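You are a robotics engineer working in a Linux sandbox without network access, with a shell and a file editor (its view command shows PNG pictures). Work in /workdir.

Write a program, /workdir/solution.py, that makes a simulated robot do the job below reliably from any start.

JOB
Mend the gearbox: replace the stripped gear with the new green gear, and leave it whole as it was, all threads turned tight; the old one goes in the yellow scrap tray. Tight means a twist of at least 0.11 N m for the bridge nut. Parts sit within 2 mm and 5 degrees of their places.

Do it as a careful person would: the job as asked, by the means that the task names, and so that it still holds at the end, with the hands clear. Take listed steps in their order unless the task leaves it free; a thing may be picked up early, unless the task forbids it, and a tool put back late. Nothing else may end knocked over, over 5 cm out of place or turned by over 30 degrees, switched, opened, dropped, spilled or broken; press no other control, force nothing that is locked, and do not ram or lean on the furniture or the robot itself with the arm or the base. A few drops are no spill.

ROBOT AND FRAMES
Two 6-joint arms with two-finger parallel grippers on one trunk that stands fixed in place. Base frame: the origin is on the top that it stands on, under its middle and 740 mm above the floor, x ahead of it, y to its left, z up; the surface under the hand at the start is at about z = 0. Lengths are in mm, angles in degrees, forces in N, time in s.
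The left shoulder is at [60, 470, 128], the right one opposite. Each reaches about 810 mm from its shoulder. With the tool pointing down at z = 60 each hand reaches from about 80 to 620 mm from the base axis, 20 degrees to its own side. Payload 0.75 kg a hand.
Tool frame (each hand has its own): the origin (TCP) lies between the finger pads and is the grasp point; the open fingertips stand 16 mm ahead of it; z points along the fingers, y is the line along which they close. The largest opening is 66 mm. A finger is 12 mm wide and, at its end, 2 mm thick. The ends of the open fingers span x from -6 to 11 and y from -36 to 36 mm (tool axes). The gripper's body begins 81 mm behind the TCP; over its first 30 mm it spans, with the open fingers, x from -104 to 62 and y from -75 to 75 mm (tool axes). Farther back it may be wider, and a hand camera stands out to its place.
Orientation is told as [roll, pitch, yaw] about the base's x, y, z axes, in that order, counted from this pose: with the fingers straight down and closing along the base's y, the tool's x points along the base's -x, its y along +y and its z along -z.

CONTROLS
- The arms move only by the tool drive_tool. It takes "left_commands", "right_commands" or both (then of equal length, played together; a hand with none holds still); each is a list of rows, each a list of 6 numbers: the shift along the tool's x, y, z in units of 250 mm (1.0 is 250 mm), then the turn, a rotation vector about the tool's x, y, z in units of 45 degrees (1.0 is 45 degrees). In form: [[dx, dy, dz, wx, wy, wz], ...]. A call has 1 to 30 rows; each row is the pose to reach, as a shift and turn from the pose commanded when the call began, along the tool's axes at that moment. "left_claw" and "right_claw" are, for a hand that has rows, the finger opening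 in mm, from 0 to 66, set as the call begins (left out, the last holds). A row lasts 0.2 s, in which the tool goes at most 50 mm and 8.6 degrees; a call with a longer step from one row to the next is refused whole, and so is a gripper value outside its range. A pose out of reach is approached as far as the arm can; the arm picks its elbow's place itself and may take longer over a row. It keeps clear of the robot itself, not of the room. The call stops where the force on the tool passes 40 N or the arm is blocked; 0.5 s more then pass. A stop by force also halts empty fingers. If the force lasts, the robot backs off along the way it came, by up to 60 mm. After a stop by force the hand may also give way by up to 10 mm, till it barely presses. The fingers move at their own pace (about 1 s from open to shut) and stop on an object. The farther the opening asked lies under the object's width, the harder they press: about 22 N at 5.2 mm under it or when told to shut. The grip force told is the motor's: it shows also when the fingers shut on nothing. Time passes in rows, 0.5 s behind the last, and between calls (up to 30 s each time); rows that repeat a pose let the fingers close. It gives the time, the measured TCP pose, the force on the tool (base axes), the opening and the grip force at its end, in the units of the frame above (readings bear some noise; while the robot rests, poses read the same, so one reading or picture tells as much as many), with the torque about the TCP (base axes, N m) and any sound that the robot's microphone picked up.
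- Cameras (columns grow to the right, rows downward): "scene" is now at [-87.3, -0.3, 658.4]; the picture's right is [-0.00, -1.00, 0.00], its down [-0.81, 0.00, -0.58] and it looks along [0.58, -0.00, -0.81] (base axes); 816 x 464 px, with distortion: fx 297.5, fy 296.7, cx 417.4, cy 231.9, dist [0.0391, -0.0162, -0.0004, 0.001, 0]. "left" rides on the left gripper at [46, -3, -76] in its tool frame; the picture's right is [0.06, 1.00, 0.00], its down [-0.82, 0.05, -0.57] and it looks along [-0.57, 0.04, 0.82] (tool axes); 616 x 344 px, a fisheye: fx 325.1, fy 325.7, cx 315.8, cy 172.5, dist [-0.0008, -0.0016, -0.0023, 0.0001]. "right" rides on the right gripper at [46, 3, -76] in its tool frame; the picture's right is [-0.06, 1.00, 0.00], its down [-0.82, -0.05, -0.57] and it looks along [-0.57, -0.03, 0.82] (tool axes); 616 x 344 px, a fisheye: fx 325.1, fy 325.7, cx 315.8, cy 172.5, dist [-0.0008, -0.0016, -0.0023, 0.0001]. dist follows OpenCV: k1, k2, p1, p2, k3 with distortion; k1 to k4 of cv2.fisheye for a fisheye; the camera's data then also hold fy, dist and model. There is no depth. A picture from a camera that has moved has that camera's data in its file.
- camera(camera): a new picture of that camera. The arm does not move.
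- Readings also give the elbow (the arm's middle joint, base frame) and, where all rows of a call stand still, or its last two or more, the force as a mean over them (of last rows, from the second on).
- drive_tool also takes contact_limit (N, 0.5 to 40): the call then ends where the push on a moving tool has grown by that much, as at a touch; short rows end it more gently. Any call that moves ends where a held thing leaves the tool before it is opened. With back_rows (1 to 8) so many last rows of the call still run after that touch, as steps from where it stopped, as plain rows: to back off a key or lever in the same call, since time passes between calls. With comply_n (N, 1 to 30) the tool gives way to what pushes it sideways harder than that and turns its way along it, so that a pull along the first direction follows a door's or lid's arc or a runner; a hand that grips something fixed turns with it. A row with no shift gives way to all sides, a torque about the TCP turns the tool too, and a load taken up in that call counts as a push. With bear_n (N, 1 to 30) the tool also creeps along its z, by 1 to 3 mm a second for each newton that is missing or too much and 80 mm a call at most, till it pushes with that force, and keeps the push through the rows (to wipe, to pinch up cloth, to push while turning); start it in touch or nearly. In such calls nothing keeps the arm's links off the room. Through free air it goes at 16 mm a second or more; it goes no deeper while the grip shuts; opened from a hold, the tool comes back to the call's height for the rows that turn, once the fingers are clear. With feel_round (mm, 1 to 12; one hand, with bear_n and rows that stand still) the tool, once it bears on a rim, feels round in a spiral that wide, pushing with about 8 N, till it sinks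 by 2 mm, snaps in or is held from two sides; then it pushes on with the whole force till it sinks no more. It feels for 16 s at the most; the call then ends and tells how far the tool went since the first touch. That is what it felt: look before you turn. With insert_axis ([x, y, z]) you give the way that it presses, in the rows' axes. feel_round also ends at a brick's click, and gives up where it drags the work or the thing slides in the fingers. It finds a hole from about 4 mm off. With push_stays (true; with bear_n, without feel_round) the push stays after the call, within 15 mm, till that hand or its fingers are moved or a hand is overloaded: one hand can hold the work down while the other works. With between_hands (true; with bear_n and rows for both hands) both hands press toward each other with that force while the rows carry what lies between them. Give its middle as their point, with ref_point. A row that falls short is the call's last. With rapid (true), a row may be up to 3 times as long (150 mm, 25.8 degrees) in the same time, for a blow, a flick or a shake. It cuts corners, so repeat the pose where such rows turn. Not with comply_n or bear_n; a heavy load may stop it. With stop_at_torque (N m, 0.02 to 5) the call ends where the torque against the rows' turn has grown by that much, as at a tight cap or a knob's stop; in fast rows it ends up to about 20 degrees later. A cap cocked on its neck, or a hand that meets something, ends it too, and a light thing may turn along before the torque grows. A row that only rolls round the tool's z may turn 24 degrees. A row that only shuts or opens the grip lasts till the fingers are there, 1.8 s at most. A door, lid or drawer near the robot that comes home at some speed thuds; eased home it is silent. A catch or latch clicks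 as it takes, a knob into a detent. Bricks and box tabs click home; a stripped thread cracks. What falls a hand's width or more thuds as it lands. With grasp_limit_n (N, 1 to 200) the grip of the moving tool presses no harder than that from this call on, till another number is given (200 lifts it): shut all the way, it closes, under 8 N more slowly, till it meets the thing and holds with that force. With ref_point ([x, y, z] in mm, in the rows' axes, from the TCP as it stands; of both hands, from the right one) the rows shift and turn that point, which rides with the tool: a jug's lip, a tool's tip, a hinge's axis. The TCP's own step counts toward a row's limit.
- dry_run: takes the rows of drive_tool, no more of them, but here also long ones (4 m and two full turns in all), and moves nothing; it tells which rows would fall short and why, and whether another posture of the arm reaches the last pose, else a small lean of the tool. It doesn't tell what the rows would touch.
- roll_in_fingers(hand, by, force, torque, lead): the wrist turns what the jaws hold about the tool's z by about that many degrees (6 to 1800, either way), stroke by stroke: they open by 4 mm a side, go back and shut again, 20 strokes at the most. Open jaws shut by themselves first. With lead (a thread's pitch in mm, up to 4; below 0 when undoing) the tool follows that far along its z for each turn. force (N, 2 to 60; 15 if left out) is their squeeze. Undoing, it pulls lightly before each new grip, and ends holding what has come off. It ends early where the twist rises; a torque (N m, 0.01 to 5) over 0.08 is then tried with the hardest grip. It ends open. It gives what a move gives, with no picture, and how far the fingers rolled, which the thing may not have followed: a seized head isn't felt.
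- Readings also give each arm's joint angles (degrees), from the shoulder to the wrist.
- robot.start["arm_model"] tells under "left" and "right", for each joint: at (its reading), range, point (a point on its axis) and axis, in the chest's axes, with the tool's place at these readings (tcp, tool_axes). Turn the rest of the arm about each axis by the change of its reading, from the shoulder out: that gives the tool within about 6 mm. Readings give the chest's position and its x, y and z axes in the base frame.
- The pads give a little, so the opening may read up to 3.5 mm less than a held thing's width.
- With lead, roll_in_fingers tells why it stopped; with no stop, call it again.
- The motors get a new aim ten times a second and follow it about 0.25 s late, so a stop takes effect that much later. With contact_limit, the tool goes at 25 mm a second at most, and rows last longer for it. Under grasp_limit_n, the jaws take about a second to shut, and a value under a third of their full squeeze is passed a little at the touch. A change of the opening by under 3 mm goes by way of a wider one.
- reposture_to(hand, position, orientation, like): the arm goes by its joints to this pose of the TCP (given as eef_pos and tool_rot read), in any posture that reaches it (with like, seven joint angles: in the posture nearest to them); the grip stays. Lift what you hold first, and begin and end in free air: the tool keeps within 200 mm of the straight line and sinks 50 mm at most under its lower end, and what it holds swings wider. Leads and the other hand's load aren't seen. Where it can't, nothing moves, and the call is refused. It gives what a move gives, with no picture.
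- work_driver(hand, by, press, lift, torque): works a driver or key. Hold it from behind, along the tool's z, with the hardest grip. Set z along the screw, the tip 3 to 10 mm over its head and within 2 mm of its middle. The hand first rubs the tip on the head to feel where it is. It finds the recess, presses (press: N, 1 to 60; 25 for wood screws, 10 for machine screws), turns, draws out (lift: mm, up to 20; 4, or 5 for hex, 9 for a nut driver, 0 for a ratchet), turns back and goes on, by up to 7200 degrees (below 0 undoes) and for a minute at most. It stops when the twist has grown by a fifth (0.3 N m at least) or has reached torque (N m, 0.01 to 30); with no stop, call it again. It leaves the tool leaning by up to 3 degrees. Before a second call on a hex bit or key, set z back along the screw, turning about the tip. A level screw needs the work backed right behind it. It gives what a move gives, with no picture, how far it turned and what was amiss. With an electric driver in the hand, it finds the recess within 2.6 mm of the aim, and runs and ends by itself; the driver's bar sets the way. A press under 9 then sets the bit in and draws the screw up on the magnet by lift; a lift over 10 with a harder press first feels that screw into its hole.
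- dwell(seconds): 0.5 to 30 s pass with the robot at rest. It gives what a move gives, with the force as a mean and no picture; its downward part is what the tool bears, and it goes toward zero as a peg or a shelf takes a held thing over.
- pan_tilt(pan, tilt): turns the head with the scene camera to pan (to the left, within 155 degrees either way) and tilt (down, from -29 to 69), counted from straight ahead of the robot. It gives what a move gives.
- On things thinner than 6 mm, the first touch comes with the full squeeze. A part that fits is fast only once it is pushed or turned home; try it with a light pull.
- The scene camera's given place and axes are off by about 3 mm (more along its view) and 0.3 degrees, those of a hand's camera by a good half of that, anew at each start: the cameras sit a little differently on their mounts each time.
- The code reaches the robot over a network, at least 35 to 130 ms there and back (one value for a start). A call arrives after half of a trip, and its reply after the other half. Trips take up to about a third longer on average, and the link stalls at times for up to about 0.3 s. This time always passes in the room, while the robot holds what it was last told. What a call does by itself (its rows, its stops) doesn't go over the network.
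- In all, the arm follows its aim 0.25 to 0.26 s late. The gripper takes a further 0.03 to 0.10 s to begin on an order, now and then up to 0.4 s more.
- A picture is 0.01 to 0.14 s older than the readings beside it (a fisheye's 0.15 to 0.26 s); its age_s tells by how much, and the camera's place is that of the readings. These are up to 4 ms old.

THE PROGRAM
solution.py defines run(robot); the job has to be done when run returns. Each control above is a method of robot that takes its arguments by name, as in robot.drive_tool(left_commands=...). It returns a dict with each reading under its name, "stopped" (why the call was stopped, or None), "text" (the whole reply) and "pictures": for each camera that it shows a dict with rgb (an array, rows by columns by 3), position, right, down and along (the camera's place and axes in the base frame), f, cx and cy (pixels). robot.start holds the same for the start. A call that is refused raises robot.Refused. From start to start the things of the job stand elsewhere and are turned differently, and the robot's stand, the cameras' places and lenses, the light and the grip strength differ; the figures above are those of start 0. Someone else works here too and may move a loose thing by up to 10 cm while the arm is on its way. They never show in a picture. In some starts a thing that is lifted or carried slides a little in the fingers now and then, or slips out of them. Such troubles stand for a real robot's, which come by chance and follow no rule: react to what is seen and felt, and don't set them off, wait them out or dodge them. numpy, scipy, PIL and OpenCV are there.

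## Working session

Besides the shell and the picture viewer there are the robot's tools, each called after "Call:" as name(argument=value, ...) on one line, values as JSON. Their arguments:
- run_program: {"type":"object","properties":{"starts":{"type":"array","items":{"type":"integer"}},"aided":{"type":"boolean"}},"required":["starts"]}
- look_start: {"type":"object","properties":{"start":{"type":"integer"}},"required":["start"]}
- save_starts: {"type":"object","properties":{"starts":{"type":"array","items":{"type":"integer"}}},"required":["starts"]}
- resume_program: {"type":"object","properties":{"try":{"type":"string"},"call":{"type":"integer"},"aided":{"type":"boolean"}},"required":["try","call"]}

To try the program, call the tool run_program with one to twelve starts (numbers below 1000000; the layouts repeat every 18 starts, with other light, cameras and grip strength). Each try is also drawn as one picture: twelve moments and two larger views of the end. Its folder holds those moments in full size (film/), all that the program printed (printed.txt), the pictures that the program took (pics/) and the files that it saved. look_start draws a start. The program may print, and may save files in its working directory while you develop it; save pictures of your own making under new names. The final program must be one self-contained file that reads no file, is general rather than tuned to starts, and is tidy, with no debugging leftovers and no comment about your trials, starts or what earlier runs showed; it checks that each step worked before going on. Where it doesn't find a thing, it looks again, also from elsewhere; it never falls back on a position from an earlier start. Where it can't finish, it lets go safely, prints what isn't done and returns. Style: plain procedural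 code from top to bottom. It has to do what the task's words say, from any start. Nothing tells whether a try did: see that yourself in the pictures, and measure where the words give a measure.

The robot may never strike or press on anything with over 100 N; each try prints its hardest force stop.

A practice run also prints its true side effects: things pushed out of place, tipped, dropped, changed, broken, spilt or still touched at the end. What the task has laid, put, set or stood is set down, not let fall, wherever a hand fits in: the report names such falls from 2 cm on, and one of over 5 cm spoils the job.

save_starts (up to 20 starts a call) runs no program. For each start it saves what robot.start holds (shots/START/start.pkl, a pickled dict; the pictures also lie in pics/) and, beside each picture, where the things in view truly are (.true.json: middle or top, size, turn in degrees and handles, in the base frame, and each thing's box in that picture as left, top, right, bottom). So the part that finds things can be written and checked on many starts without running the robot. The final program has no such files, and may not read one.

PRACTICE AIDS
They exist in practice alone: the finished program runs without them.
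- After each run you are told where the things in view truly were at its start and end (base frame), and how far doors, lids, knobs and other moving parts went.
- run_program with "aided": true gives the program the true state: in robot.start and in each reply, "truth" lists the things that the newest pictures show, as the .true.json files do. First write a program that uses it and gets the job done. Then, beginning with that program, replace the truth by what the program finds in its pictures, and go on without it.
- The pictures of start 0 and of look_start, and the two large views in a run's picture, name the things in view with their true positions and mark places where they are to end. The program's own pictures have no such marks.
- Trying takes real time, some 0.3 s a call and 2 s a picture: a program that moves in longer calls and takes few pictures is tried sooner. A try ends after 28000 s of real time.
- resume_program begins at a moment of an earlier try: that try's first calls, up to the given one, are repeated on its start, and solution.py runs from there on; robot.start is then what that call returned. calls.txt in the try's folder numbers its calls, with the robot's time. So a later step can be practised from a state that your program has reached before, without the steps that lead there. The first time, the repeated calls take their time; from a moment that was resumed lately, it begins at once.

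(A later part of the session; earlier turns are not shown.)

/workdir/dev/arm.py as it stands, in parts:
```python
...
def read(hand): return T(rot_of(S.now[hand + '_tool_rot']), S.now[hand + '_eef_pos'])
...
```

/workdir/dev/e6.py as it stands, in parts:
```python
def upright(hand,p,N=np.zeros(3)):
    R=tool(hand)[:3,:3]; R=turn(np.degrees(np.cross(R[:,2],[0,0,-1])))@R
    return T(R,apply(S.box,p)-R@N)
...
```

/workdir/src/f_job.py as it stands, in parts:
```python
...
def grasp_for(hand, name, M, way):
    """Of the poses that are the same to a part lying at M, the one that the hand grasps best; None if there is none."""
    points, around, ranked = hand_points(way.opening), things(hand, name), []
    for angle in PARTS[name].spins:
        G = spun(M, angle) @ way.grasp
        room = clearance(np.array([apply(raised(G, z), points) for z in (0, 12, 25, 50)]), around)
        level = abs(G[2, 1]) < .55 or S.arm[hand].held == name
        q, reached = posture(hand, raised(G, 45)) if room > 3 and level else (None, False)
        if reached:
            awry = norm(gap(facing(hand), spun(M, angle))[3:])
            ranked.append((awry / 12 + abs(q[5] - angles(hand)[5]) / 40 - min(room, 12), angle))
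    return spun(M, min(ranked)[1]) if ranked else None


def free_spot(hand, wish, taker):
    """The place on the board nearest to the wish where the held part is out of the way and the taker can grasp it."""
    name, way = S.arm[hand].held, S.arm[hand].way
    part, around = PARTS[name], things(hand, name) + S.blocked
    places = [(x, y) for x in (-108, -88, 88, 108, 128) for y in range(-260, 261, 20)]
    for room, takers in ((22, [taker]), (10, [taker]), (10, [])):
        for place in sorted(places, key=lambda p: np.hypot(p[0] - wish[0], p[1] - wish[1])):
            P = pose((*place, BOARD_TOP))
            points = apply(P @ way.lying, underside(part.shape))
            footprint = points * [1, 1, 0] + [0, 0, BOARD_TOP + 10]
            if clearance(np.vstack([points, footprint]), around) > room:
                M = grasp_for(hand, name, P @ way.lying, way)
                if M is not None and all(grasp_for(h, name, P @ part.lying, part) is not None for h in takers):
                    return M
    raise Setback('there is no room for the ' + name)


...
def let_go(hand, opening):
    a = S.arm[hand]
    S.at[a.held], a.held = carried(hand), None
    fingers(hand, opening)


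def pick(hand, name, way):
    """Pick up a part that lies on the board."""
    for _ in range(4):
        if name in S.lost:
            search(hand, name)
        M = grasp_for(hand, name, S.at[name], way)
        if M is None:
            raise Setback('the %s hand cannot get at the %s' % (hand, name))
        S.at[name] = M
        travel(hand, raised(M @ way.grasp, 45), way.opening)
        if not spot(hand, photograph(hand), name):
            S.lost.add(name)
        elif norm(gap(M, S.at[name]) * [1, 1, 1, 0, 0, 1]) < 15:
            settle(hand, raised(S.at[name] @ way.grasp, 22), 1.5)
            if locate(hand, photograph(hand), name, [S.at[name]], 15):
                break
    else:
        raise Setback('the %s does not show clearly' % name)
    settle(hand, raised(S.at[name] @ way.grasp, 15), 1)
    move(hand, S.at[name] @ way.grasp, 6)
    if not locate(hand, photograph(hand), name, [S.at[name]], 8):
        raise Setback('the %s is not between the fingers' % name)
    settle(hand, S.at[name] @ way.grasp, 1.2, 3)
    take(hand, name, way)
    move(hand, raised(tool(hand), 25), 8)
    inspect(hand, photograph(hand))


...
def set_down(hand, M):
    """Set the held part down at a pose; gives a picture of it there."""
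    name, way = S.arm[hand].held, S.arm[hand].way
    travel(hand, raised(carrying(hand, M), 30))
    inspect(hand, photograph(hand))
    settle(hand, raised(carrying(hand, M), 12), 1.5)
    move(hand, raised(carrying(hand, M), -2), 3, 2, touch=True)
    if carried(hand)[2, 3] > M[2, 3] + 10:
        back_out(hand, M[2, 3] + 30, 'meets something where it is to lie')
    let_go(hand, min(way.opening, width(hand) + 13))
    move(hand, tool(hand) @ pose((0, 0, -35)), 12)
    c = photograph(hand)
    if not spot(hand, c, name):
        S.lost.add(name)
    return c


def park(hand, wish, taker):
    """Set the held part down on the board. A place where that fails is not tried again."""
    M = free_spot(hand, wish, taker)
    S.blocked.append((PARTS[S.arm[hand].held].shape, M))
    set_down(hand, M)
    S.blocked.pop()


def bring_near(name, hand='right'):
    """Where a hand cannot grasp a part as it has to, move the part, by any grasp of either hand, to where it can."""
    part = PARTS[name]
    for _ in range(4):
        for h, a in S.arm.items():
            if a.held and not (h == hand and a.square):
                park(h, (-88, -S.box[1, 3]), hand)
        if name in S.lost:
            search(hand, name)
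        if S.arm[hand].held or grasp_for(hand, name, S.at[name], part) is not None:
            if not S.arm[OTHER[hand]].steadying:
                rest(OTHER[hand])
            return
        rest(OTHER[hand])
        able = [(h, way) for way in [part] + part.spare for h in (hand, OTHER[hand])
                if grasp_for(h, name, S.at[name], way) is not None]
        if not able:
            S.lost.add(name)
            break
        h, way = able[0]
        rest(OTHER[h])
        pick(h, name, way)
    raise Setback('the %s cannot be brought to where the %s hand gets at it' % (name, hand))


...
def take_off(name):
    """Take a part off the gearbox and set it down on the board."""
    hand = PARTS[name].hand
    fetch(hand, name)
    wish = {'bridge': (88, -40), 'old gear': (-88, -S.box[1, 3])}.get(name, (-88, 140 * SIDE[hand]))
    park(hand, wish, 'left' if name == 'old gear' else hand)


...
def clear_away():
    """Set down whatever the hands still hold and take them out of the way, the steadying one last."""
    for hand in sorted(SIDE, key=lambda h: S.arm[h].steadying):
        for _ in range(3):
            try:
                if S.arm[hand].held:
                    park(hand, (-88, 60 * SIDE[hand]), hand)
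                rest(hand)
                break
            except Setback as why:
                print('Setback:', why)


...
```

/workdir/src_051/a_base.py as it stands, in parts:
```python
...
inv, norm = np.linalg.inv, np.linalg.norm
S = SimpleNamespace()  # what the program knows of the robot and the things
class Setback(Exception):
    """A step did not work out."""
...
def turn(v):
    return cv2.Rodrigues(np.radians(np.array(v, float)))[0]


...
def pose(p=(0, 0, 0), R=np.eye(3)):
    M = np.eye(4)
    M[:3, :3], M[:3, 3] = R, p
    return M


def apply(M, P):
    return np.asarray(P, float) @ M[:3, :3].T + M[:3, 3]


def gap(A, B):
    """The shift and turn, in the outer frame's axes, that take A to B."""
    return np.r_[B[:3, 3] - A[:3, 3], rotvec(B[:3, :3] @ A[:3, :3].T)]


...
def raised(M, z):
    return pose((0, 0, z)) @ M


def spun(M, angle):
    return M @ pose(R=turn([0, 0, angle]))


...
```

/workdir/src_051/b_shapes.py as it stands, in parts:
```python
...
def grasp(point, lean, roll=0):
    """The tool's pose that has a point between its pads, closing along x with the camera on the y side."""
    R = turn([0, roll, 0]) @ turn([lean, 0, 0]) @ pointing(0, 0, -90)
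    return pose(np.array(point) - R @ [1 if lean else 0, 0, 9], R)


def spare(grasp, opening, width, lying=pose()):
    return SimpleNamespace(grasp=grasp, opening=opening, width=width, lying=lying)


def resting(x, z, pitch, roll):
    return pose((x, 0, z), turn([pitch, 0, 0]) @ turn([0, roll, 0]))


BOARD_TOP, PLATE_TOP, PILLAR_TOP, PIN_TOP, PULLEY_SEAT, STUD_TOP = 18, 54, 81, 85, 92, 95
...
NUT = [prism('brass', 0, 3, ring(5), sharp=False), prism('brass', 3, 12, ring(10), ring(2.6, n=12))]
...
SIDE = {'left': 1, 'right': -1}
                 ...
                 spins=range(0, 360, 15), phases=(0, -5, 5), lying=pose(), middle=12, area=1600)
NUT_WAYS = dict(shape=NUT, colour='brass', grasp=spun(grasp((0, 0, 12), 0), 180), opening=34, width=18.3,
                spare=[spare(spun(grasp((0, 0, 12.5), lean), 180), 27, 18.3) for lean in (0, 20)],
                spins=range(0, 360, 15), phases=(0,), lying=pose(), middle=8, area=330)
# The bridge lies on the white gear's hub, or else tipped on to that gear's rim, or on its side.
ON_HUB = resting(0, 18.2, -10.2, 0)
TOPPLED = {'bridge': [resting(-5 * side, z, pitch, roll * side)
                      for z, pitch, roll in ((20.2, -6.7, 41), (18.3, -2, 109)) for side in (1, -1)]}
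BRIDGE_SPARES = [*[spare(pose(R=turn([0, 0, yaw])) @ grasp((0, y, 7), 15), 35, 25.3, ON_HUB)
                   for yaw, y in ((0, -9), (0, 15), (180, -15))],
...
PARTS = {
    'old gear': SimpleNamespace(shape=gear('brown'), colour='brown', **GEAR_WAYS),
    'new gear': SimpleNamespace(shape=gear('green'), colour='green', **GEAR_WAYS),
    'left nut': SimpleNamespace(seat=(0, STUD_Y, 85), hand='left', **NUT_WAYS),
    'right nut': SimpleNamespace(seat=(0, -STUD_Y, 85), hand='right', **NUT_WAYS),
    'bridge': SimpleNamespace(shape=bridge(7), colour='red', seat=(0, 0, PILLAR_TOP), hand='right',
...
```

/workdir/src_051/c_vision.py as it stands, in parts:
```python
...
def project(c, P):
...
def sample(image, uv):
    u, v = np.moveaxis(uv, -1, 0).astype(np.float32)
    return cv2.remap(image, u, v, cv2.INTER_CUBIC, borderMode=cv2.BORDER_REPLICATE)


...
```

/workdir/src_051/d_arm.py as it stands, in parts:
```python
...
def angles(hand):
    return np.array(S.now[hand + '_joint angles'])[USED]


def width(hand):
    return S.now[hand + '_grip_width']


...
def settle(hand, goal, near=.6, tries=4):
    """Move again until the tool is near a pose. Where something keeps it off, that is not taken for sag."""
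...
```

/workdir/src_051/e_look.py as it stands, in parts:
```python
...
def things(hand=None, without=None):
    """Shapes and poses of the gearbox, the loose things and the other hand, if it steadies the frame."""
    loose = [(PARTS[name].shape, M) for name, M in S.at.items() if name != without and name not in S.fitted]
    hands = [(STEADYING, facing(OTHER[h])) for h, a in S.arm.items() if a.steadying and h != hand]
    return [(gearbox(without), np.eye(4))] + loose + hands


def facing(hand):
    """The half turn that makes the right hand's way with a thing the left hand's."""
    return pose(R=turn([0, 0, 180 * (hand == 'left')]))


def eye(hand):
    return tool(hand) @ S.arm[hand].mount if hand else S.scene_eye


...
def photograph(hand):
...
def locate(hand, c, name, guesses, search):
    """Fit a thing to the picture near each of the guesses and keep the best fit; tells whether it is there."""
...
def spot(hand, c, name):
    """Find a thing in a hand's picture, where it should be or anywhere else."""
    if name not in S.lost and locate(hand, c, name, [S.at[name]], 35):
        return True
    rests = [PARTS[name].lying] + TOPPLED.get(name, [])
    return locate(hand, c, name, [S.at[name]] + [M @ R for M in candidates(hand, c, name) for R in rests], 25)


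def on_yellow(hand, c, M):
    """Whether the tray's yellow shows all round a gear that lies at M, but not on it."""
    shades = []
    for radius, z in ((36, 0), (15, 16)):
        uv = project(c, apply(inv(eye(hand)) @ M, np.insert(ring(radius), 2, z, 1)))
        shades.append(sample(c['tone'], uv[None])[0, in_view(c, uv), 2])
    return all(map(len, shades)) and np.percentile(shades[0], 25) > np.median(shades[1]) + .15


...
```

```bash
cd /workdir; cat src/c_vision.py; cat dev/hub.py; cat dev/fix400.py; cat dev/build.py; cat dev/hooks.py
```

```text
# ---------------------------------------------------------------- pictures

MIX = np.array([[1 / 3, 1 / 3, 1 / 3], [1, -1, 0], [.5, .5, -1]], np.float32)
SPREAD = np.array([.55, .16, .22], np.float32)


def tone(rgb):
    """Brightness, red over green and yellow over blue, all on a log scale."""
    return np.log(np.maximum(np.asarray(rgb, np.float32), 0) + 12) @ MIX.T


TONES = tone(list(PALETTE.values()))


def likeness(tones, colour):
    return 1 / (1 + (((tones - TONES[colour]) / SPREAD) ** 2).sum(-1) / 3)


def camera_pose(c):
    return pose(c['position'], from_axes([c['right'], c['down'], c['along']]))


def project(c, P):
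    k = c['dist']
    x, y, z = P[..., 0], P[..., 1], P[..., 2]
    if c['model'] == 'fisheye':
        r = np.hypot(x, y) + 1e-9
        a = np.arctan2(r, z)
        q = np.minimum(a, 1.4) ** 2
        s = a * (1 + q * (k[0] + q * (k[1] + q * (k[2] + q * k[3])))) / r
        x, y = x * s, y * s
    else:
        x, y = x / np.maximum(z, 1e-3), y / np.maximum(z, 1e-3)
        q = np.minimum(x * x + y * y, 3.)
        s = 1 + q * (k[0] + q * (k[1] + q * k[4]))
        x, y = x * s + 2 * k[2] * x * y + k[3] * (q + 2 * x * x), y * s + k[2] * (q + 2 * y * y) + 2 * k[3] * x * y
    return np.stack([c['cx'] + c['f'] * x, c['cy'] + c['fy'] * y], -1)


def rays(c, uv):
    m = (uv - [c['cx'], c['cy']]) / [c['f'], c['fy']]
    for _ in range(5):
        a = norm(m, axis=-1, keepdims=True) + 1e-9
        d = np.c_[m / a * np.sin(a), np.cos(a)] if c['model'] == 'fisheye' else np.c_[m, np.ones(len(m))]
        m = m + (uv - project(c, d)) / [c['f'], c['fy']]
    return d / norm(d, axis=-1, keepdims=True)


def sample(image, uv):
    u, v = np.moveaxis(uv, -1, 0).astype(np.float32)
    return cv2.remap(image, u, v, cv2.INTER_CUBIC, borderMode=cv2.BORDER_REPLICATE)


def in_view(c, uv):
    h, w = c['hidden'].shape
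    u, v = np.moveaxis(uv, -1, 0)
    inside = (u > 4) & (u < w - 5) & (v > 4) & (v < h - 5)
    return inside & ~c['hidden'][v.clip(0, h - 1).astype(int), u.clip(0, w - 1).astype(int)]


def develop(c, gain=1.):
    c['soft'] = cv2.GaussianBlur(c['rgb'].astype(np.float32), (0, 0), .7) * np.float32(gain)
    c['tone'] = tone(c['soft'])
    c['maps'] = {}
    c.setdefault('hidden', np.zeros(c['rgb'].shape[:2], bool))


def board_gain(c, things, gain):
    """The gains that give the lit part of the board its known colour; the given ones if little of the board shows."""
    h, w = c['hidden'].shape
    uv = np.mgrid[8:w:16, 8:h:16].reshape(2, -1).T
    uv = uv[in_view(c, uv)]
    uv = uv[cast(things, rays(c, uv))[1] == COLOURS.index('board')]
    if len(uv) < 30:
        return gain
    rgb = c['rgb'][uv[:, 1], uv[:, 0]].astype(float)
    return np.array(PALETTE['board']) / np.median(rgb[rgb.sum(1) >= np.median(rgb.sum(1))], axis=0).clip(20)


def finger_mask(c, mount, width):
    mask = np.zeros(c['rgb'].shape[:2], np.uint8)
    rim = np.vstack([[[25, 150, -47], [25, 15, -47], [21, 26, -42]], FINGER[1:], [[-29, 8, -58], [-29, 150, -58]]])
    rim = np.vstack([np.linspace(a, b, 8) for a, b in zip(rim, np.roll(rim, -1, 0))])
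    for side in (1, -1):
        uv = project(c, apply(inv(mount), (rim + [0, width / 2, 0]) * [1, side, 1]))
        cv2.fillPoly(mask, [np.rint(uv).astype(np.int32)], 1)
    return cv2.dilate(mask, np.ones((9, 9))) > 0


def cast(things, D):
    """Depth, colour and prism number of what each ray meets. Things are (shape, pose in the camera's frame)."""
    depth, colour, owner = np.full(len(D), 1e9), np.full(len(D), -1), np.full(len(D), -1)
    number = -1
    for shape, M in things:
        o, d = inv(M)[:3, 3], D @ M[:3, :3]
        dz = np.where(np.abs(d[:, 2]) < 1e-6, 1e-6, d[:, 2])
        for p in shape:
            number += 1
            t = (p.z - o[2]) / dz[:, None]
            enter, leave = np.maximum(t.min(1), 0), t.max(1)
            A, B = o[:2] + d[:, :2] * enter[:, None], o[:2] + d[:, :2] * leave[:, None]
            i = np.flatnonzero((leave > 0) & (enter < depth)
                               & (np.minimum(A, B) < p.hi).all(1) & (np.maximum(A, B) > p.lo).all(1))
            w, across = p.corner - o[:2], cross(d[i, None, :2], p.ahead) + 1e-12
            t, s = cross(w, p.ahead) / across, cross(w, d[i, None, :2]) / across
            met = (s >= 0) & (s < 1) & (t > enter[i, None])
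            hit = np.where(met.sum(1) % 2 == 1, enter[i], np.where(met, t, 1e9).min(1))
            ok = (hit <= leave[i]) & (hit < depth[i])
            depth[i[ok]], colour[i[ok]], owner[i[ok]] = hit[ok], p.colour, number
    return depth, colour, owner


def outline(shape, M, step=2.):
    """Points on the rims and upright contours of a shape, with their directions and prism numbers."""
    o = inv(M)[:2, 3]
    rows = []
    for number, p in enumerate(shape):
        if p.sharp:
            xy, direction = rim_points(p, step)
            rows += [np.c_[xy, np.full(len(xy), z), direction, np.tile([0, number], (len(xy), 1))]
                     for z in p.z[int(p.z[1] - p.z[0] < 1):]]
            xy = p.corner[cross(p.corner - o, p.ahead) * cross(p.corner - o, p.behind) < 0]
            rows += [np.c_[xy, np.tile([z, 0, 0, 1, number], (len(xy), 1))]
                     for z in np.arange(p.z[0] + 1, p.z[1], step)]
    rows = np.vstack(rows)
    return rows[:, :3], rows[:, 3:6], rows[:, 6]


def drawn(c, M, P, D):
    """Where edge points fall in the picture, and the edges' normals there."""
    uv = project(c, apply(M, P))
    t = project(c, apply(M, P + .1 * D)) - uv
    return uv, np.c_[-t[:, 1], t[:, 0]] / (norm(t, axis=1, keepdims=True) + 1e-9)


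def visible(c, shape, M, others):
    """The edge points that should show between two known colours, with their directions and those colours."""
    P, D, number = outline(shape, M)
    uv, n = drawn(c, M, P, D)
    ok = in_view(c, uv) & (apply(M, P)[:, 2] > 10)
    P, D, number, uv, n = P[ok], D[ok], number[ok], uv[ok], n[ok]
    beside = (uv + np.array([-2.5, -.3, .3, 2.5])[:, None, None] * n).reshape(-1, 2)
    depth, colour, owner = (a.reshape(4, -1) for a in cast([(shape, M)] + others, rays(c, beside)))
    own = ((owner[1:3] == number) & (np.abs(depth[1:3] - norm(apply(M, P), axis=1)) < 3)).any(0)
    ok = own & (colour[1] != colour[2]) & (colour[0] == colour[1]) & (colour[2] == colour[3]) & (colour.min(0) >= 0)
    return P[ok], D[ok], colour[1, ok], colour[2, ok]


def halfway(profiles, j):
    """Where, in half pixels from j, each profile is halfway through its step."""
    window = profiles[np.arange(len(j))[:, None], j[:, None] + np.arange(-4, 5)]
    step = window[:, -1:] - window[:, :1]
    done = ((window - window[:, :1]) * step).sum(-1) / ((step * step).sum(-1) + 1e-6)
    return 4.5 - done.clip(0, 1).sum(1)


def find_edges(c, uv, n, A, B, reach):
    """Along each normal, the offset of the best step from colour A to colour B, and how much it counts."""
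    s = np.arange(-reach - 3, reach + 3.1, .5)
    rgb = sample(c['soft'], uv[:, None] + s[:, None] * n[:, None])
    t = tone(rgb)
    way = (TONES[B] - TONES[A]) / SPREAD ** 2
    way /= norm(way * SPREAD, axis=1, keepdims=True)
    g = ((t[:, 2:] - t[:, :-2]) * way[:, None]).sum(-1)[:, 4:-4]
    peak = (g[:, 1:-1] >= g[:, :-2]) & (g[:, 1:-1] > g[:, 2:])
    score = peak * g[:, 1:-1].clip(0, .6) * likeness(t[:, 2:-10], A[:, None]) * likeness(t[:, 10:-2], B[:, None])
    score /= 1 + (s[6:-6] / reach) ** 2
    j, best = score.argmax(1) + 6, score.max(1)
    return s[j] + halfway(rgb, j) / 2, (best / .12).clip(0, 1) * (best > .02)


def nudged(M, x, pivot):
    R = turn(x[3:])
    return M @ pose(pivot + x[:3] - R @ pivot, R)


def align(c, M, M0, P, uv, n, offset, weight, reach, slack, pivot):
    """Move M so that its edge points meet the found edges, staying within about slack of M0."""
    D = inv(M0) @ M
    moved = np.r_[apply(D, pivot) - pivot, rotvec(D[:3, :3])]
    J = np.stack([((project(c, apply(nudged(M, e, pivot), P)) - uv) * n).sum(1) * 100 for e in np.eye(6) / 100], 1)
    hold, x = 1 / np.array(slack, float) ** 2, np.zeros(6)
    for scale in reach * np.array([1, .6, .4, .3, .25]):
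        w = weight / (1 + ((offset - J @ x) / scale) ** 2) ** 2 / 4
        x = np.linalg.solve(J.T @ (w[:, None] * J) + np.diag(hold), J.T @ (w * offset) - hold * moved)
    return nudged(M, x, pivot), (np.abs(offset - J @ x) < 1) & (weight > 0)


def slide(c, shape, M, others, reach):
    """Slide a shape over the picture to where its edges have their colours; gives a score and the pose."""
    P, D, A, B = visible(c, shape, M, others)
    if len(P) < 10:
        return 0, M
    P, D, A, B = (a[::1 + len(P) // 200] for a in (P, D, A, B))
    uv, n = drawn(c, M, P, D)
    maps = c['maps']
    for colour in set(A) | set(B):
        if colour not in maps:
            maps[colour] = np.pad(likeness(c['tone'], colour) * ~c['hidden'], 90)
    total = 0
    for a, b, ka, kb in zip(np.rint(uv - 2 * n).astype(int) + 90, np.rint(uv + 2 * n).astype(int) + 90, A, B):
        a, b = (np.s_[v - reach:v + reach + 1, u - reach:u + reach + 1] for u, v in (a, b))
        total = total + np.maximum(maps[ka][a] * maps[kb][b] - maps[kb][a] * maps[ka][b], 0)
    total = cv2.GaussianBlur(total / (len(P) + 5), (0, 0), 1)
    v, u = np.unravel_index(total.argmax(), total.shape)
    a, b = rays(c, np.median(uv, 0) + [[0, 0], [u - reach, v - reach]])
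    return total.max(), pose(R=turn(np.degrees(np.cross(a, b)))) @ M


def track(c, shape, guesses, others, slack, search=0, pivot=np.zeros(3)):
    """Fit a shape to the picture from the best of the guesses; gives its pose, and the share and count of edges met."""
    M0 = M = guesses[0]
    if search:
        _, M, M0 = max((slide(c, shape, G, others, search) + (G,) for G in guesses), key=lambda found: found[0])
    for i, reach in enumerate((8, 6, 4, 3, 2)):
        if i % 2 == 0:
            P, D, A, B = visible(c, shape, M, others)
        if len(P) < 10:
            return M0, 0, 0
        uv, n = drawn(c, M, P, D)
        offset, weight = find_edges(c, uv, n, A, B, reach)
        M, met = align(c, M, M0, P, uv, n, offset, weight, reach, slack, pivot)
    return M, met.mean(), met.sum()


def fit_mount(c, mount, width):
    """The hand camera's pose in the tool's frame, from the dark fingers' edges in its picture."""
    P, D = [], []
    spans = np.linspace(.35, .95, 12), np.linspace(.2, .8, 5), np.linspace(.04, .9, 20)
    for side in (1, -1):
        corners = (FINGER + [0, width / 2, 0]) * [1, side, 1]
        for a, b, t in zip(corners, corners[1:], spans):
            P.append(a + t[:, None] * (b - a))
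            D.append(np.tile(side * (b - a) / norm(b - a), (len(t), 1)))
    P, D, M = np.vstack(P), np.vstack(D), inv(mount)
    grey = c['soft'].mean(-1)
    for reach in (25, 18, 12, 8, 5, 3, 3):
        uv, n = drawn(c, M, P, D)
        s = np.arange(-reach - 3, reach + 3.1, .5)
        profiles = sample(grey, uv[:, None] + s[:, None] * n[:, None]).clip(0)
        rise = np.log((profiles[:, 2:] + 12) / (profiles[:, :-2] + 12))[:, 5:-5]
        j = rise.argmax(1) + 6
        offset, weight = s[j] + halfway(profiles[..., None], j) / 2, 4. * (rise.max(1) > .12)
        M, met = align(c, M, inv(mount), P, uv, n, offset, weight, reach * .6, np.repeat([1.5, .1], 3), mount[:3, 3])
    return inv(M) if met.mean() > .6 else mount


def patches(c, eye, colour, z, area):
    """The patches of a colour in a view from above of the plane at height z, each as an array of its points."""
    step = 2.
    grid = np.mgrid[area[0]:area[1]:step, area[2]:area[3]:step, z:z + 1].transpose(1, 2, 3, 0)[:, :, 0]
    uv = project(c, apply(inv(eye), grid))
    tones = sample(c['tone'], uv)
    alike = np.stack([likeness(tones, k) for k in range(len(COLOURS))])
    mine = alike[COLOURS.index(colour)]
    mask = in_view(c, uv) & (mine > .35) & (mine > .9 * alike.max(0))
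    mask = cv2.morphologyEx(mask.astype(np.uint8), cv2.MORPH_OPEN, np.ones((2, 2)), anchor=(0, 0))
    count, labels = cv2.connectedComponents(cv2.dilate(mask, np.ones((5, 5))))
    found = [grid[(labels == k) & (mask > 0)] for k in range(1, count)]
    return [points for points in found if len(points) > 12]


def box_round(points):
    """The middle of the least rectangle round some points, and the turn that takes y to its long side."""
    middle, (a, b), angle = cv2.minAreaRect(points[:, :2].astype(np.float32))
    return np.array(middle), (angle + (90 if a > b else 0) + 90) % 180 - 90


import sys,re
sys.path.insert(0,'/workdir/dev')
from show import *
from multiprocessing import Pool
def profile(c,M):
    toward=np.arctan2(*inv(M)[1::-1,3])
    r,a=np.meshgrid(np.arange(2,10.1,.5),toward+np.linspace(-.6,.6,9))
    return sample(c['tone'],project(c,apply(M,np.stack([r*np.cos(a),r*np.sin(a),0*r+12],-1))))[...,0].mean(0)
def one(d):
    run=d.split('/')[-1]; out=[]
    try: d,T=load(run)
    except Exception: return out
    L=open(d+'/trace.txt').read()
    for n,s in re.findall(r'(?m)^ *(\d+) .*locate \w+ \w+ nut (35|15)\.0 -> True',L):
        ts=[t for t in T if t['call']==int(n) and len(t['shape'])==2]
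        if not ts: continue
        t=ts[-1]; c=pic(d,t); out.append((run,int(n),s,profile(c,t['result'][0])))
    return out
if __name__=='__main__':
    ds=[d for r in ('048','050','053','055') for d in sorted(glob.glob('/workdir/runs/%s_*'%r))]
    R=sum(Pool(4).map(one,ds),[]); pickle.dump(R,open('/tmp/hub.pkl','wb')); print(len(R))
_b2 = begin
def begin(robot):
    _b2(robot); D.calls = 400
    moves, arms = pickle.load(open('/workdir/runs/044_start182/moves.pkl', 'rb'))
    for h in SIDE:
        m = [m for m in moves if m['hand'] == h and m['call'] <= 400][-1]
        S.arm[h].aim, S.arm[h].sag = m['aim1'], m['sag']
    a = S.arm['right']; a.error = np.array([6.7, 2.5, 1., -1.5, -.3, 1.5]); a.sightings.append((a.read, a.error))
    a.held, a.way = 'right nut', PARTS['right nut']; S.at.pop('right nut')
    a.grip = inv(tool('right')) @ pose((1.2, -86.9, 92.4), turn([.9, -.4, .2]))
    watch('right')
    try: back_out('right', STUD_TOP + 8, 'is beside its stud')
    except Setback as e: note(e)
"""build.py [clean] | [first last [run folder]]"""
import sys,glob
parts=[open(f).read().rstrip('\n') for f in sorted(glob.glob('/workdir/src/*.py'))]
s='\n\n\n'.join(parts)+'\n'
a=sys.argv[1:]
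if a[:1]!=['clean']:
    first,last=(int(a[0]),int(a[1])) if a else (0,99)
    resume=glob.glob('/workdir/runs/%s*/mark%d.pkl'%(a[2],first))[0] if len(a)>2 else None
    s=s.replace('    _, height, top, q1 = max(routes)\n','    _, height, top, q1 = max(routes)\n    if room <= 12: note("TIGHT", hand, a.held, round(height), [round(r[0] - r[1] / 20) for r in routes], round(routes[0][1]))\n')
    s+='\nFIRST, LAST, RESUME = %d, %d, %r\n'%(first,last,resume)+open('/workdir/dev/hooks.py').read()
    if resume:
        import pickle; print(resume,'call',pickle.load(open(resume,'rb'))[0])
open('/workdir/solution.py','w').write(s); compile(s,'solution.py','exec')


# ================================================================ DEBUG
import os, pickle, traceback, builtins
np.set_printoptions(precision=1, suppress=True, linewidth=220)
D = SimpleNamespace(calls=0, depth=0, log=None, pics=[], moves=[], truth={})
def note(*a):
    if D.log is None: D.log = open('trace.txt', 'w')
    print('%4d %4.0fs' % (D.calls, S.now.get('time_s', 0) if hasattr(S, 'now') else 0), ' ' * D.depth, *a, file=D.log); D.log.flush()
def short(M): return '%s%s' % (M[:3, 3].round(1) + 0, (rotvec(M[:3, :3]).round(1) + 0))
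def rpy(M):
    R = M[:3, :3] @ np.diag([-1., 1, -1]); yaw = np.degrees(np.arctan2(R[1, 0], R[0, 0])); z = -M[:3, 2]
    return '%s tilt%s yaw %.1f' % (M[:3, 3].round(1) + 0, np.degrees(np.arcsin(z[:2])).round(1) + 0, yaw)
class Wrapped:
    def __init__(s, r): s.r = r; s.Refused = r.Refused; s.start = r.start
    def __getattr__(s, n):
        def f(**k):
            D.calls += 1
            r = getattr(s.r, n)(**k)
            if n == 'camera':
                r['pictures'][k['camera']]['call'] = D.calls
                t = [x for x in r.get('truth', []) if 'size' in x and 'centre' in x]
                for x in t:
                    if x['name'] == 'gearbox frame' and 'box' not in D.truth: D.truth['box'] = np.array(x['centre']) * [1, 1, 0]
                now = [(x['name'], (np.array(x['centre']) - D.truth.get('box', 0)).round().astype(int).tolist(), x['yaw'], x['tilt']) for x in t]
                new = [x for x in now if x not in D.truth.setdefault(x[0], [])[-2 if 'nut' in x[0] else -1:]]
                for x in new: D.truth[x[0]].append(x)
                if new: note('TRUE', '; '.join('%s %s y%.0f t%.0f' % x for x in new))
            elif r.get('stopped') or 'sound' in r.get('text', '') or 'heard' in r.get('text', ''):
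                note('REPLY', [l for l in r['text'].split('\n') if not l.startswith(('left', 'right', 'chest', 'head', 'time'))])
            return r
        return f
def state(hand):
    n = S.now; a = S.arm[hand]
    return '%s F%s Mz %.2f w %.1f' % (rpy(tool(hand)), np.array(n[hand + '_ft_force']), n[hand + '_moment'][2], width(hand)) + (' held %s' % short(carried(hand)) if a.held else '')
def traced(name, after=None, enter=False):
    f = globals()[name]
    def g(*a, **k):
        words = [x if isinstance(x, str) else round(float(x), 1) for x in a if isinstance(x, (str, int, float))]
        if enter: note('>', name, *words)
        D.depth += 1
        try: r = f(*a, **k)
        finally: D.depth -= 1
        if after: note(name, *words, '->', after(r, *a))
        return r
    globals()[name] = g
for n in "rest approach pick set_down search unscrew take_on_seat look_on_seat twist_pulley rock feel_in guide_white_gear come_over clear_away".split(): traced(n, enter=True)
for n in 'travel settle fingers take let_go lower stroke'.split(): traced(n, lambda r, h, *a: ('' if r is None else str(r)[:5] + ' ') + state(h))
traced('watch', lambda r, h: ('held %s' % short(carried(h))) if S.arm[h].held else '')
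_steady = steady
def steady(hand):
    if not (S.arm[hand].steadying and S.now[hand + '_ft_force'][2] > 4): note('> steady', hand)
    return _steady(hand)
traced('on_yellow', lambda r, *a: r)
traced('rise', lambda r, *a: '%.1f %s' % (r, D.last))
traced('end_rise', lambda r: r)
traced('sight', lambda r, h, c: '%s %s err %s' % (r, D.last, S.arm[h].error + 0))
traced('inspect', lambda r, h, c: '%s off %s' % (D.last, gap(np.eye(4), inv(S.arm[h].grip) @ inv(S.arm[h].way.grasp)) + 0))
traced('locate', lambda r, h, c, n, *a: '%s %s %s' % (r, D.last, short(S.at[n]) if n in S.at else ''))
_move = move
def move(hand, goal, *a, **k):
    A = S.arm[hand]; row = dict(hand=hand, q0=angles(hand), r0=A.read, aim0=A.aim, sag=A.sag.copy(), goal=as_read(hand, goal), touch=k.get('touch'), held=A.held, call=D.calls + 1, t=S.now['time_s'])
    _move(hand, goal, *a, **k)
    D.moves.append(dict(row, q1=angles(hand), r1=A.read, aim1=A.aim, F=S.now[hand + '_ft_force'], Mo=S.now[hand + '_moment']))
    if k.get('touch'): note('touch', state(hand))
_spin = spin
def spin(hand, angle, *a, **k):
    r = _spin(hand, angle, *a, **k)
    if abs(angle) < 20: note('spin', angle, state(hand))
    return r
_track = track
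def track(c, shape, guesses, others, slack, search=0, pivot=np.zeros(3)):
    r = _track(c, shape, guesses, others, slack, search, pivot)
    key = (c.get('call', 0), len(shape), shape[0].colour)
    D.last = (D.last + ' ' if getattr(D, 'key', None) == key else '') + '%.2f/%d' % r[1:]; D.key = key
    D.pics.append(dict(call=c.get('call', 0), c={k: v for k, v in c.items() if k not in ('soft', 'tone', 'maps', 'rgb', 'hidden')}, hidden=np.packbits(c['hidden']), gain=c['soft'].mean((0, 1)) / c['rgb'].mean((0, 1)),
                       shape=shape, guesses=guesses, others=others, slack=slack, search=search, pivot=pivot, result=r))
    return r
def mark(i):
    d = {k: v for k, v in vars(S).items() if k != 'robot'}
    d['now'] = {k: v for k, v in d['now'].items() if k != 'pictures'}
    hear(S.robot.dwell(seconds=.5))
    pickle.dump((D.calls, d, D.truth), open('mark%d.pkl' % i, 'wb')); note('MARK', i, 'call', D.calls)
def stepped(i, f):
    def g(*name):
        if i < FIRST: return
        if i > LAST: raise SystemExit
        if not getattr(D, 'marked', {}).get(i): mark(i); D.marked = {i: 1}
        note('STEP', i, f.__name__, *name)
        try: return f(*name)
        except Setback as e: note('SETBACK', e); raise
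    return g
STEPS = [(w, stepped(i, f), *n) for i, (w, f, *n) in enumerate(STEPS)]
_begin, _run = begin, run
def begin(robot):
    if not RESUME: return _begin(robot)
    D.calls, d, D.truth = pickle.load(open(RESUME, 'rb')); vars(S).update(d); S.robot = robot; hear(robot.start)
def run(robot):
    try: _run(Wrapped(robot))
    except SystemExit: pass
    except Exception: note(traceback.format_exc()); print(traceback.format_exc())
    finally: pickle.dump(D.pics, open('tracks.pkl', 'wb')); pickle.dump((D.moves, S.arm), open('moves.pkl', 'wb'))
    print('time %.0f calls %d' % (S.now['time_s'], D.calls))
```

```bash
cd /workdir; cp -r src src_055; python3 - <<'EOF'
import re
def sub(f, a, b):
    s=open(f).read(); assert s.count(a)==1,(f,a,s.count(a)); open(f,'w').write(s.replace(a,b))
B='src/b_shapes.py'; E='src/e_look.py'; F='src/f_job.py'
sub(B,'''def spare(grasp, opening, width, lying=pose()):
    return SimpleNamespace(grasp=grasp, opening=opening, width=width, lying=lying)
''','''def spare(grasp, opening, width, lying=pose(), rocks_to=None):
    """Another way to hold a part, with the pose to set it down in and the one that it rocks over to from there."""
    return SimpleNamespace(grasp=grasp, opening=opening, width=width, lying=lying, rocks_to=rocks_to)
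''')
sub(B,'''NUT_WAYS = dict(shape=NUT, colour='brass', grasp=spun(grasp((0, 0, 12), 0), 180), opening=34, width=18.3,
                spare=[spare(spun(grasp((0, 0, 12.5), lean), 180), 27, 18.3) for lean in (0, 20)],
                spins=range(0, 360, 15), phases=(0,), lying=pose(), middle=8, area=330)
''','''# A nut that lies upside down is first stood on its rim, and then tipped upright.
ON_RIM = resting(0, 10, -90, 0)
NUT_SPARES = [*[spare(spun(grasp((0, 0, 12.5), lean), 180), 27, 18.3) for lean in (0, 20)],
              spare(spun(grasp((0, -2, 12.4), 75), 180), 32, 18.3, resting(0, 5.7, -50, 0), pose((0, 2, 0))),
              spare(spun(grasp((0, -4.1, 4.7), 144), 180), 32, 18.3, resting(0, 11.9, -100, 0), ON_RIM)]
NUT_WAYS = dict(shape=NUT, colour='brass', grasp=spun(grasp((0, 0, 12), 0), 180), opening=34, width=18.3,
                spare=NUT_SPARES, spins=range(0, 360, 15), phases=(0,), lying=pose(), middle=8, area=330)
''')
sub(B,'''TOPPLED = {'bridge': [resting(-5 * side, z, pitch, roll * side)
                      for z, pitch, roll in ((20.2, -6.7, 41), (18.3, -2, 109)) for side in (1, -1)]}
''','''TOPPLED = {'red': [resting(-5 * side, z, pitch, roll * side)
                   for z, pitch, roll in ((20.2, -6.7, 41), (18.3, -2, 109)) for side in (1, -1)],
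           'brass': [spun(pose(), yaw) @ pose((0, -7.5, 0)) @ ON_RIM for yaw in range(0, 360, 30)]}
''')
sub(E,"TOPPLED.get(name, [])","TOPPLED.get(PARTS[name].colour, [])")
sub(E,'''def on_yellow(''','''def hub_shows(hand, c, M):
    """Whether a nut that seems to stand at M has its hub on top, which shows as a dark ring there."""
    M = inv(eye(hand)) @ M
    radii, turns = np.meshgrid(np.arange(2, 8.6, .5), np.arctan2(*inv(M)[1::-1, 3]) + np.linspace(-.6, .6, 9))
    points = np.stack([radii * np.cos(turns), radii * np.sin(turns), np.full_like(radii, 12)], -1)
    light = sample(c['tone'], project(c, apply(M, points)))[..., 0].mean(0)
    return max(min(light[:i + 1].max(), light[i:].max()) - light[i] for i in range(len(light))) > .35


def on_yellow(''')
sub(F,'''        level = abs(G[2, 1]) < .55 or S.arm[hand].held == name
''','''        level = G[2, 2] < -.65 and (abs(G[2, 1]) < .55 or S.arm[hand].held == name)
''')
sub(F,'''            ranked.append((awry / 12 + abs(q[5] - angles(hand)[5]) / 40 - min(room, 12), angle))
''','''            ranked.append((awry / 12 + abs(q[5] - angles(hand)[5]) / 40 + 50 * abs(G[2, 1]) - min(room, 12), angle))
''')
sub(F,'''def free_spot(hand, wish, taker):
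    """The place on the board nearest to the wish where the held part is out of the way and the taker can grasp it."""
    name, way = S.arm[hand].held, S.arm[hand].way
    part, around = PARTS[name], things(hand, name) + S.blocked
''','''def free_spot(hand, taker):
    """A handy place on the board where the held part is out of the way and the taker can grasp it."""
    name, way = S.arm[hand].held, S.arm[hand].way
    part, around = PARTS[name], things(hand, name) + S.blocked
    wish = (88, -40) if name == 'bridge' else (-88, 140 * SIDE[hand] if hand == taker else -S.box[1, 3])
''')
sub(F,'''            P = pose((*place, BOARD_TOP))
''','''            P = pose((*place, BOARD_TOP)) @ facing(part.hand if name == 'bridge' else hand)
''')
sub(F,'''        elif norm(gap(M, S.at[name]) * [1, 1, 1, 0, 0, 1]) < 15:
            settle(hand, raised(S.at[name] @ way.grasp, 22), 1.5)
            if locate(hand, photograph(hand), name, [S.at[name]], 15):
                break
    else:
        raise Setback('the %s does not show clearly' % name)
''','''        elif norm(gap(M, S.at[name])) < 15:
            settle(hand, raised(S.at[name] @ way.grasp, 22), 1.5)
            c = photograph(hand)
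            if locate(hand, c, name, [S.at[name]], 15):
                break
    else:
        raise Setback('the %s does not show clearly' % name)
    if 'nut' in name and S.at[name][2, 2] > .9 and hub_shows(hand, c, S.at[name]):
        S.at[name] = S.at[name] @ pose((0, 0, 15), turn([180, 0, 0]))
        raise Setback('the %s lies upside down' % name)
''')
sub(F,'''    let_go(hand, min(way.opening, width(hand) + 13))
''','''    let_go(hand, min(way.opening, width(hand) + 13))
    if getattr(way, 'rocks_to', None) is not None:
        S.at[name] = M @ inv(way.lying) @ way.rocks_to
''')
sub(F,'''def park(hand, wish, taker):
    """Set the held part down on the board. A place where that fails is not tried again."""
    M = free_spot(hand, wish, taker)
''','''def park(hand, taker):
    """Set the held part down on the board. A place where that fails is not tried again."""
    M = free_spot(hand, taker)
''')
sub(F,"park(h, (-88, -S.box[1, 3]), hand)","park(h, hand)")
sub(F,'''    wish = {'bridge': (88, -40), 'old gear': (-88, -S.box[1, 3])}.get(name, (-88, 140 * SIDE[hand]))
    park(hand, wish, 'left' if name == 'old gear' else hand)
''','''    park(hand, 'left' if name == 'old gear' else hand)
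''')
sub(F,"park(hand, (-88, 60 * SIDE[hand]), hand)","park(hand, hand)")
EOF
cat dev/show.py | head -60; ls runs/055_start243; grep -n -i "slip" -A25 runs/055_start243/trace.txt | head -80
```

```text
"""show.py run call [call...] [-c cols] : overlays of the tracks on those pictures"""
import sys,glob,pickle
from PIL import Image
for f in ('src/a_base','src/b_shapes','src/c_vision','dev/ov'): exec(open('/workdir/%s.py'%f).read())
def load(run):
    d=glob.glob('/workdir/runs/%s*'%run)[0]; return d,pickle.load(open(d+'/tracks.pkl','rb'))
def pic(d,t):
    cams=[int(l.split()[0]) for l in open(d+'/calls.txt') if 'camera' in l]
    fs=sorted((x for x in glob.glob(d+'/pics/*.png')),key=lambda x:int(x.split('/')[-1].split('_')[0]))
    f=fs[cams.index(t['call'])-len(cams)] if t['call'] else d+'/pics/000_scene.png'
    c=dict(t['c']); c['rgb']=np.array(Image.open(f).convert('RGB')); h,w=c['rgb'].shape[:2]
    c['hidden']=np.unpackbits(t['hidden'])[:h*w].reshape(h,w)>0; develop(c,t['gain']); return c
if __name__=='__main__':
    import argparse
    a=argparse.ArgumentParser(); a.add_argument('run'); a.add_argument('calls',type=int,nargs='+'); a.add_argument('-c',type=int,default=3); a.add_argument('-s',type=float,default=1.5); a.add_argument('-w',type=int,default=340); a=a.parse_args()
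    d,T=load(a.run); ims=[]
    for n in a.calls:
        ts=[t for t in T if t['call']==n]; c=pic(d,ts[0]); last={}
        for t in ts: last[(len(t['shape']),t['shape'][0].colour)]=t
        m=overlay(c,[(t['shape'],t['result'][0],t['others']) for t in last.values()],a.s)
        k=max(0,int((m.shape[1]-a.w*a.s)/2)); m=np.ascontiguousarray(m[:,k:m.shape[1]-k]); cv2.putText(m,'%d '%n+' '.join('%.2f/%d'%t['result'][1:] for t in last.values()),(4,14),0,.5,(0,255,255)); ims.append(m)
    sheet(ims,min(a.c,len(ims)))
calls.txt
film
film.png
mark0.pkl
mark1.pkl
mark2.pkl
mark3.pkl
mark4.pkl
mark5.pkl
mark6.pkl
mark7.pkl
mark8.pkl
moves.pkl
pics
printed.txt
solution.py
trace.txt
tracks.pkl
96: 121  187s  SETBACK the left nut slipped out of the fingers
97- 121  187s  STEP 1 take_off left nut
98- 121  187s  > search left left nut
99- 121  187s   > rest right
100- 122  188s     fingers right 54.0 -> [ -2.2 -86.   71.2] tilt[ -0.4 -51.8] yaw 90.7 F[-1.4 -0.5  0.9] Mz -0.04 w 54.1
101- 123  189s     touch [ -2.6 -86.6  94.2] tilt[ -0.2 -51.5] yaw 90.6 F[ 0.6  0.4 -3. ] Mz -0.01 w 54.1
102- 126  197s    travel right -> [ -99.6 -288.9  201.3] tilt[-0.4 -0.3] yaw -0.1 F[2.9 1.2 1. ] Mz 0.02 w 54.1
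103- 130  205s   travel left 66.0 -> [-135.   232.2  173.3] tilt[-0.8  1. ] yaw -61.8 F[ 2.4 -4.4  0.7] Mz 0.06 w 66.0
104- 131  205s   TRUE bridge nut [-79, 131, 24] y58 t0
105- 131  205s   locate left left nut 25.0 -> True 0.98/51 0.81/42 0.50/19 [-82.8 132.1  17.8][0.  0.  0.1]
106- 131  205s  > rest right
107- 131  205s  > pick left left nut
108- 133  209s   travel left 34.0 -> [-81.5 128.5  90. ] tilt[-0.3  0.6] yaw -89.6 F[ 1.1 -0.9  2.4] Mz 0.03 w 34.0
109- 134  209s   locate left left nut 35.0 -> True 0.74/39 [-80.1 130.9  17.9][   0.     0.  -179.9]
110- 137  213s   settle left 1.5 -> [-80.  130.7  61.3] tilt[0.1 0.1] yaw -89.8 F[ 2.3 -5.2  0.3] Mz 0.00 w 34.0
111- 138  213s   locate left left nut 15.0 -> True 0.89/51 [-79.4 130.3  18.6][  0.   -0.1 179.9]
112- 142  217s   settle left 1.0 -> [-79.2 131.1  54.3] tilt[-0.1 -0.2] yaw -90.0 F[-0.5 -0.8  1.2] Mz -0.06 w 34.0
113- 144  218s   locate left left nut 8.0 -> True 0.86/49 [-79.  130.   18.3][  0.    0.  178.9]
114- 147  222s   settle left 1.2 3.0 -> [-80.2 130.5  39.1] tilt[ 0.2 -0.2] yaw -90.8 F[-0.5 -0.3 -3. ] Mz 0.01 w 34.0
115- 148  223s    fingers left 0.0 -> [-80.  130.2  39.2] tilt[ 0.1 -0.1] yaw -90.8 F[-0.3 -1.4  0.3] Mz 0.00 w 17.7
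116- 148  223s   take left left nut -> [-80.  130.2  39.2] tilt[ 0.1 -0.1] yaw -90.8 F[-0.3 -1.4  0.3] Mz 0.00 w 17.7 held [-79.  130.   18.3][  0.    0.  178.9]
117- 150  225s   TRUE bridge nut [-79, 132, 47] y64 t0
118- 150  225s   inspect left -> 1.00/29 1.00/29 0.10/3 1.00/29 off [ 0.1 -2.6 -0.2 -2.6  0.   0.3]
119- 150  225s  > set_down left
120- 153  228s   travel left -> [-105.7  101.3   69.3] tilt[-0.1 -2.7] yaw -89.6 F[-2.7  4.6 -0.1] Mz -0.06 w 17.7 held [-105.5   99.7   48.5][   0.1    0.2 -179.9]
121- 154  228s   TRUE bridge nut [-103, 101, 54] y66 t2; bridge nut [0, -89, 91] y-90 t0
--
413: 468  638s  SETBACK the right nut slipped out of the fingers
414- 468  638s  STEP 7 screw_on right nut
415- 468  638s  > search right right nut
416- 468  638s   > rest left
417- 469  639s     fingers left 54.0 -> [-4.8 86.8 73.5] tilt[ 0.  51.7] yaw -90.0 F[-0.5  0.9  0.6] Mz 0.02 w 53.7
418- 470  640s     touch [-7.6 88.8 95.2] tilt[ 0.3 51.5] yaw -89.8 F[-0.9 -0.1 -3.2] Mz 0.00 w 53.7
419- 473  648s    travel left -> [-96.6 371.5 200.5] tilt[-0.1  0.6] yaw -0.7 F[-0.9 -1.2  0.6] Mz -0.02 w 53.7
420- 476  653s   travel right 66.0 -> [-148.9 -226.3  169.5] tilt[-0.3 -0.4] yaw 55.2 F[2.2 2.2 0.3] Mz 0.02 w 66.0
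421- 477  653s   TRUE bridge nut [-93, -142, 24] y64 t0
422- 477  653s   locate right right nut 25.0 -> True 1.00/53 1.00/53 0.20/2 0.00/0 [ -97.9 -138.6   17.5][0. 0. 0.]
423- 477  653s  > rest left
424- 477  653s  > pick right right nut
425- 479  657s   travel right 34.0 -> [ -97.4 -137.4   85.6] tilt[0.  0.2] yaw 89.7 F[-0.1 -0.6  1.7] Mz 0.00 w 34.0
426- 480  657s   TRUE bridge nut [-106, 101, 24] y65 t0
427- 480  657s   locate right right nut 35.0 -> True 0.92/45 [ -93.8 -139.7   17.6][ 0.   0.  -0.4]
428- 481  658s   settle right 1.5 -> [ -93.4 -139.7   60.1] tilt[0.1 0.2] yaw 89.7 F[-0.3  0.4  1.1] Mz 0.02 w 34.0
429- 482  658s   locate right right nut 15.0 -> True 0.92/47 [ -93.1 -139.6   18.2][0.  0.  0.2]
430- 484  661s   settle right 1.0 -> [ -93.  -140.3   53.8] tilt[0.1 0.1] yaw 90.2 F[-0.2  0.8  0.3] Mz 0.04 w 34.0
431- 486  662s   locate right right nut 8.0 -> True 0.98/52 [ -92.6 -139.6   17.9][0.  0.  0.9]
432- 487  663s   settle right 1.2 3.0 -> [ -91.6 -139.4   38.9] tilt[ 0.  -0.2] yaw 90.7 F[ 2.2  2.8 -1.9] Mz -0.02 w 34.0
433- 488  664s    fingers right 0.0 -> [ -91.3 -139.2   38.9] tilt[-0.1 -0.3] yaw 90.7 F[-1.3 -0.5  0.2] Mz -0.03 w 17.7
434- 488  664s   take right right nut -> [ -91.3 -139.2   38.9] tilt[-0.1 -0.3] yaw 90.7 F[-1.3 -0.5  0.2] Mz -0.03 w 17.7 held [ -92.6 -139.6   17.9][0.  0.  0.9]
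435- 490  666s   TRUE bridge nut [-91, -142, 48] y70 t1
436- 490  666s   inspect right -> 1.00/27 1.00/27 1.00/27 1.00/27 off [ 0.   0.5  0.1  0.3  0.  -0.1]
437- 490  666s  > approach right
438- 490  666s   > steady left
--
565: 621  864s  SETBACK the left nut slipped out of the fingers
566- 621  864s  STEP 8 screw_on left nut
567- 621  864s  > search left left nut
568- 621  864s   > rest right
569- 622  865s     fingers right 54.0 -> [ -0.5 -88.6  71.5] tilt[ -0.6 -51.2] yaw 90.4 F[-0.1  0.2 -0.2] Mz 0.01 w 53.6
570- 623  866s     touch [  0.1 -89.   95.9] tilt[ -0.7 -51.1] yaw 90.5 F[-0.5  0.  -3. ] Mz -0.05 w 53.6
571- 626  874s    travel right -> [ -96.1 -289.1  204.6] tilt[-0.6 -0.5] yaw -0.5 F[3.9 0.  1.7] Mz 0.04 w 53.6
572- 629  878s   travel left 66.0 -> [-147.5  196.5  168.8] tilt[-0.3  0.5] yaw -66.4 F[ 2.  -4.5  0.3] Mz -0.03 w 66.0
573- 630  878s   TRUE bridge nut [-129, 134, 24] y17 t180
574- 630  878s   locate left left nut 25.0 -> True 0.15/8 0.78/43 0.00/0 0.51/23 [-134.1  137.4   17.6][0.  0.  0.1]
575- 630  878s  > rest right
576- 630  878s  > pick left left nut
577- 632  882s   travel left 34.0 -> [-134.4  136.3   85.4] tilt[-0.3  0.2] yaw -90.0 F[-0.2 -0.6  1.6] Mz 0.05 w 34.0
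578- 633  882s   TRUE bridge nut [0, -89, 91] y36 t0
579- 633  882s   locate left left nut 35.0 -> True 0.72/36 [-131.   135.5   17.4][  0.    0.1 179.6]
580- 635  884s   settle left 1.5 -> [-130.4  135.8   60.5] tilt[-0.1  0.2] yaw -90.4 F[ 2.6 -5.1 -0.9] Mz 0.03 w 34.0
581- 636  884s   locate left left nut 15.0 -> True 0.96/55 [-129.8  134.1   16.1][ -0.2   0.1 178.7]
582- 637  885s   settle left 1.0 -> [-130.3  134.7   51.5] tilt[ 0.3 -0.3] yaw -91.0 F[-0.6  2.6  1.3] Mz 0.03 w 34.0
583- 639  887s   locate left left nut 8.0 -> True 0.89/50 [-129.6  133.4   15.1][ -0.2   0.1 179.3]
584- 640  888s   settle left 1.2 3.0 -> [-130.2  133.4   35.7] tilt[0. 0.] yaw -90.9 F[-0.1 -1.3  1.4] Mz -0.06 w 34.0
585- 641  889s    fingers left 0.0 -> [-130.   133.4   35.6] tilt[0. 0.] yaw -90.9 F[ 1.1 -1.4  1.2] Mz 0.03 w 17.7
586- 641  889s   take left left nut -> [-130.   133.4   35.6] tilt[0. 0.] yaw -90.9 F[ 1.1 -1.4  1.2] Mz 0.03 w 17.7 held [-129.6  133.4   15.1][ -0.2   0.1 179.3]
587- 643  891s   TRUE bridge nut [-128, 136, 46] y18 t179
588- 643  891s   inspect left -> 1.00/30 1.00/30 0.00/0 1.00/30 off [ 0.1 -1.  -0.7 -1.1 -0.  -0.3]
589- 643  891s  > approach left
590- 643  891s   > steady right
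```

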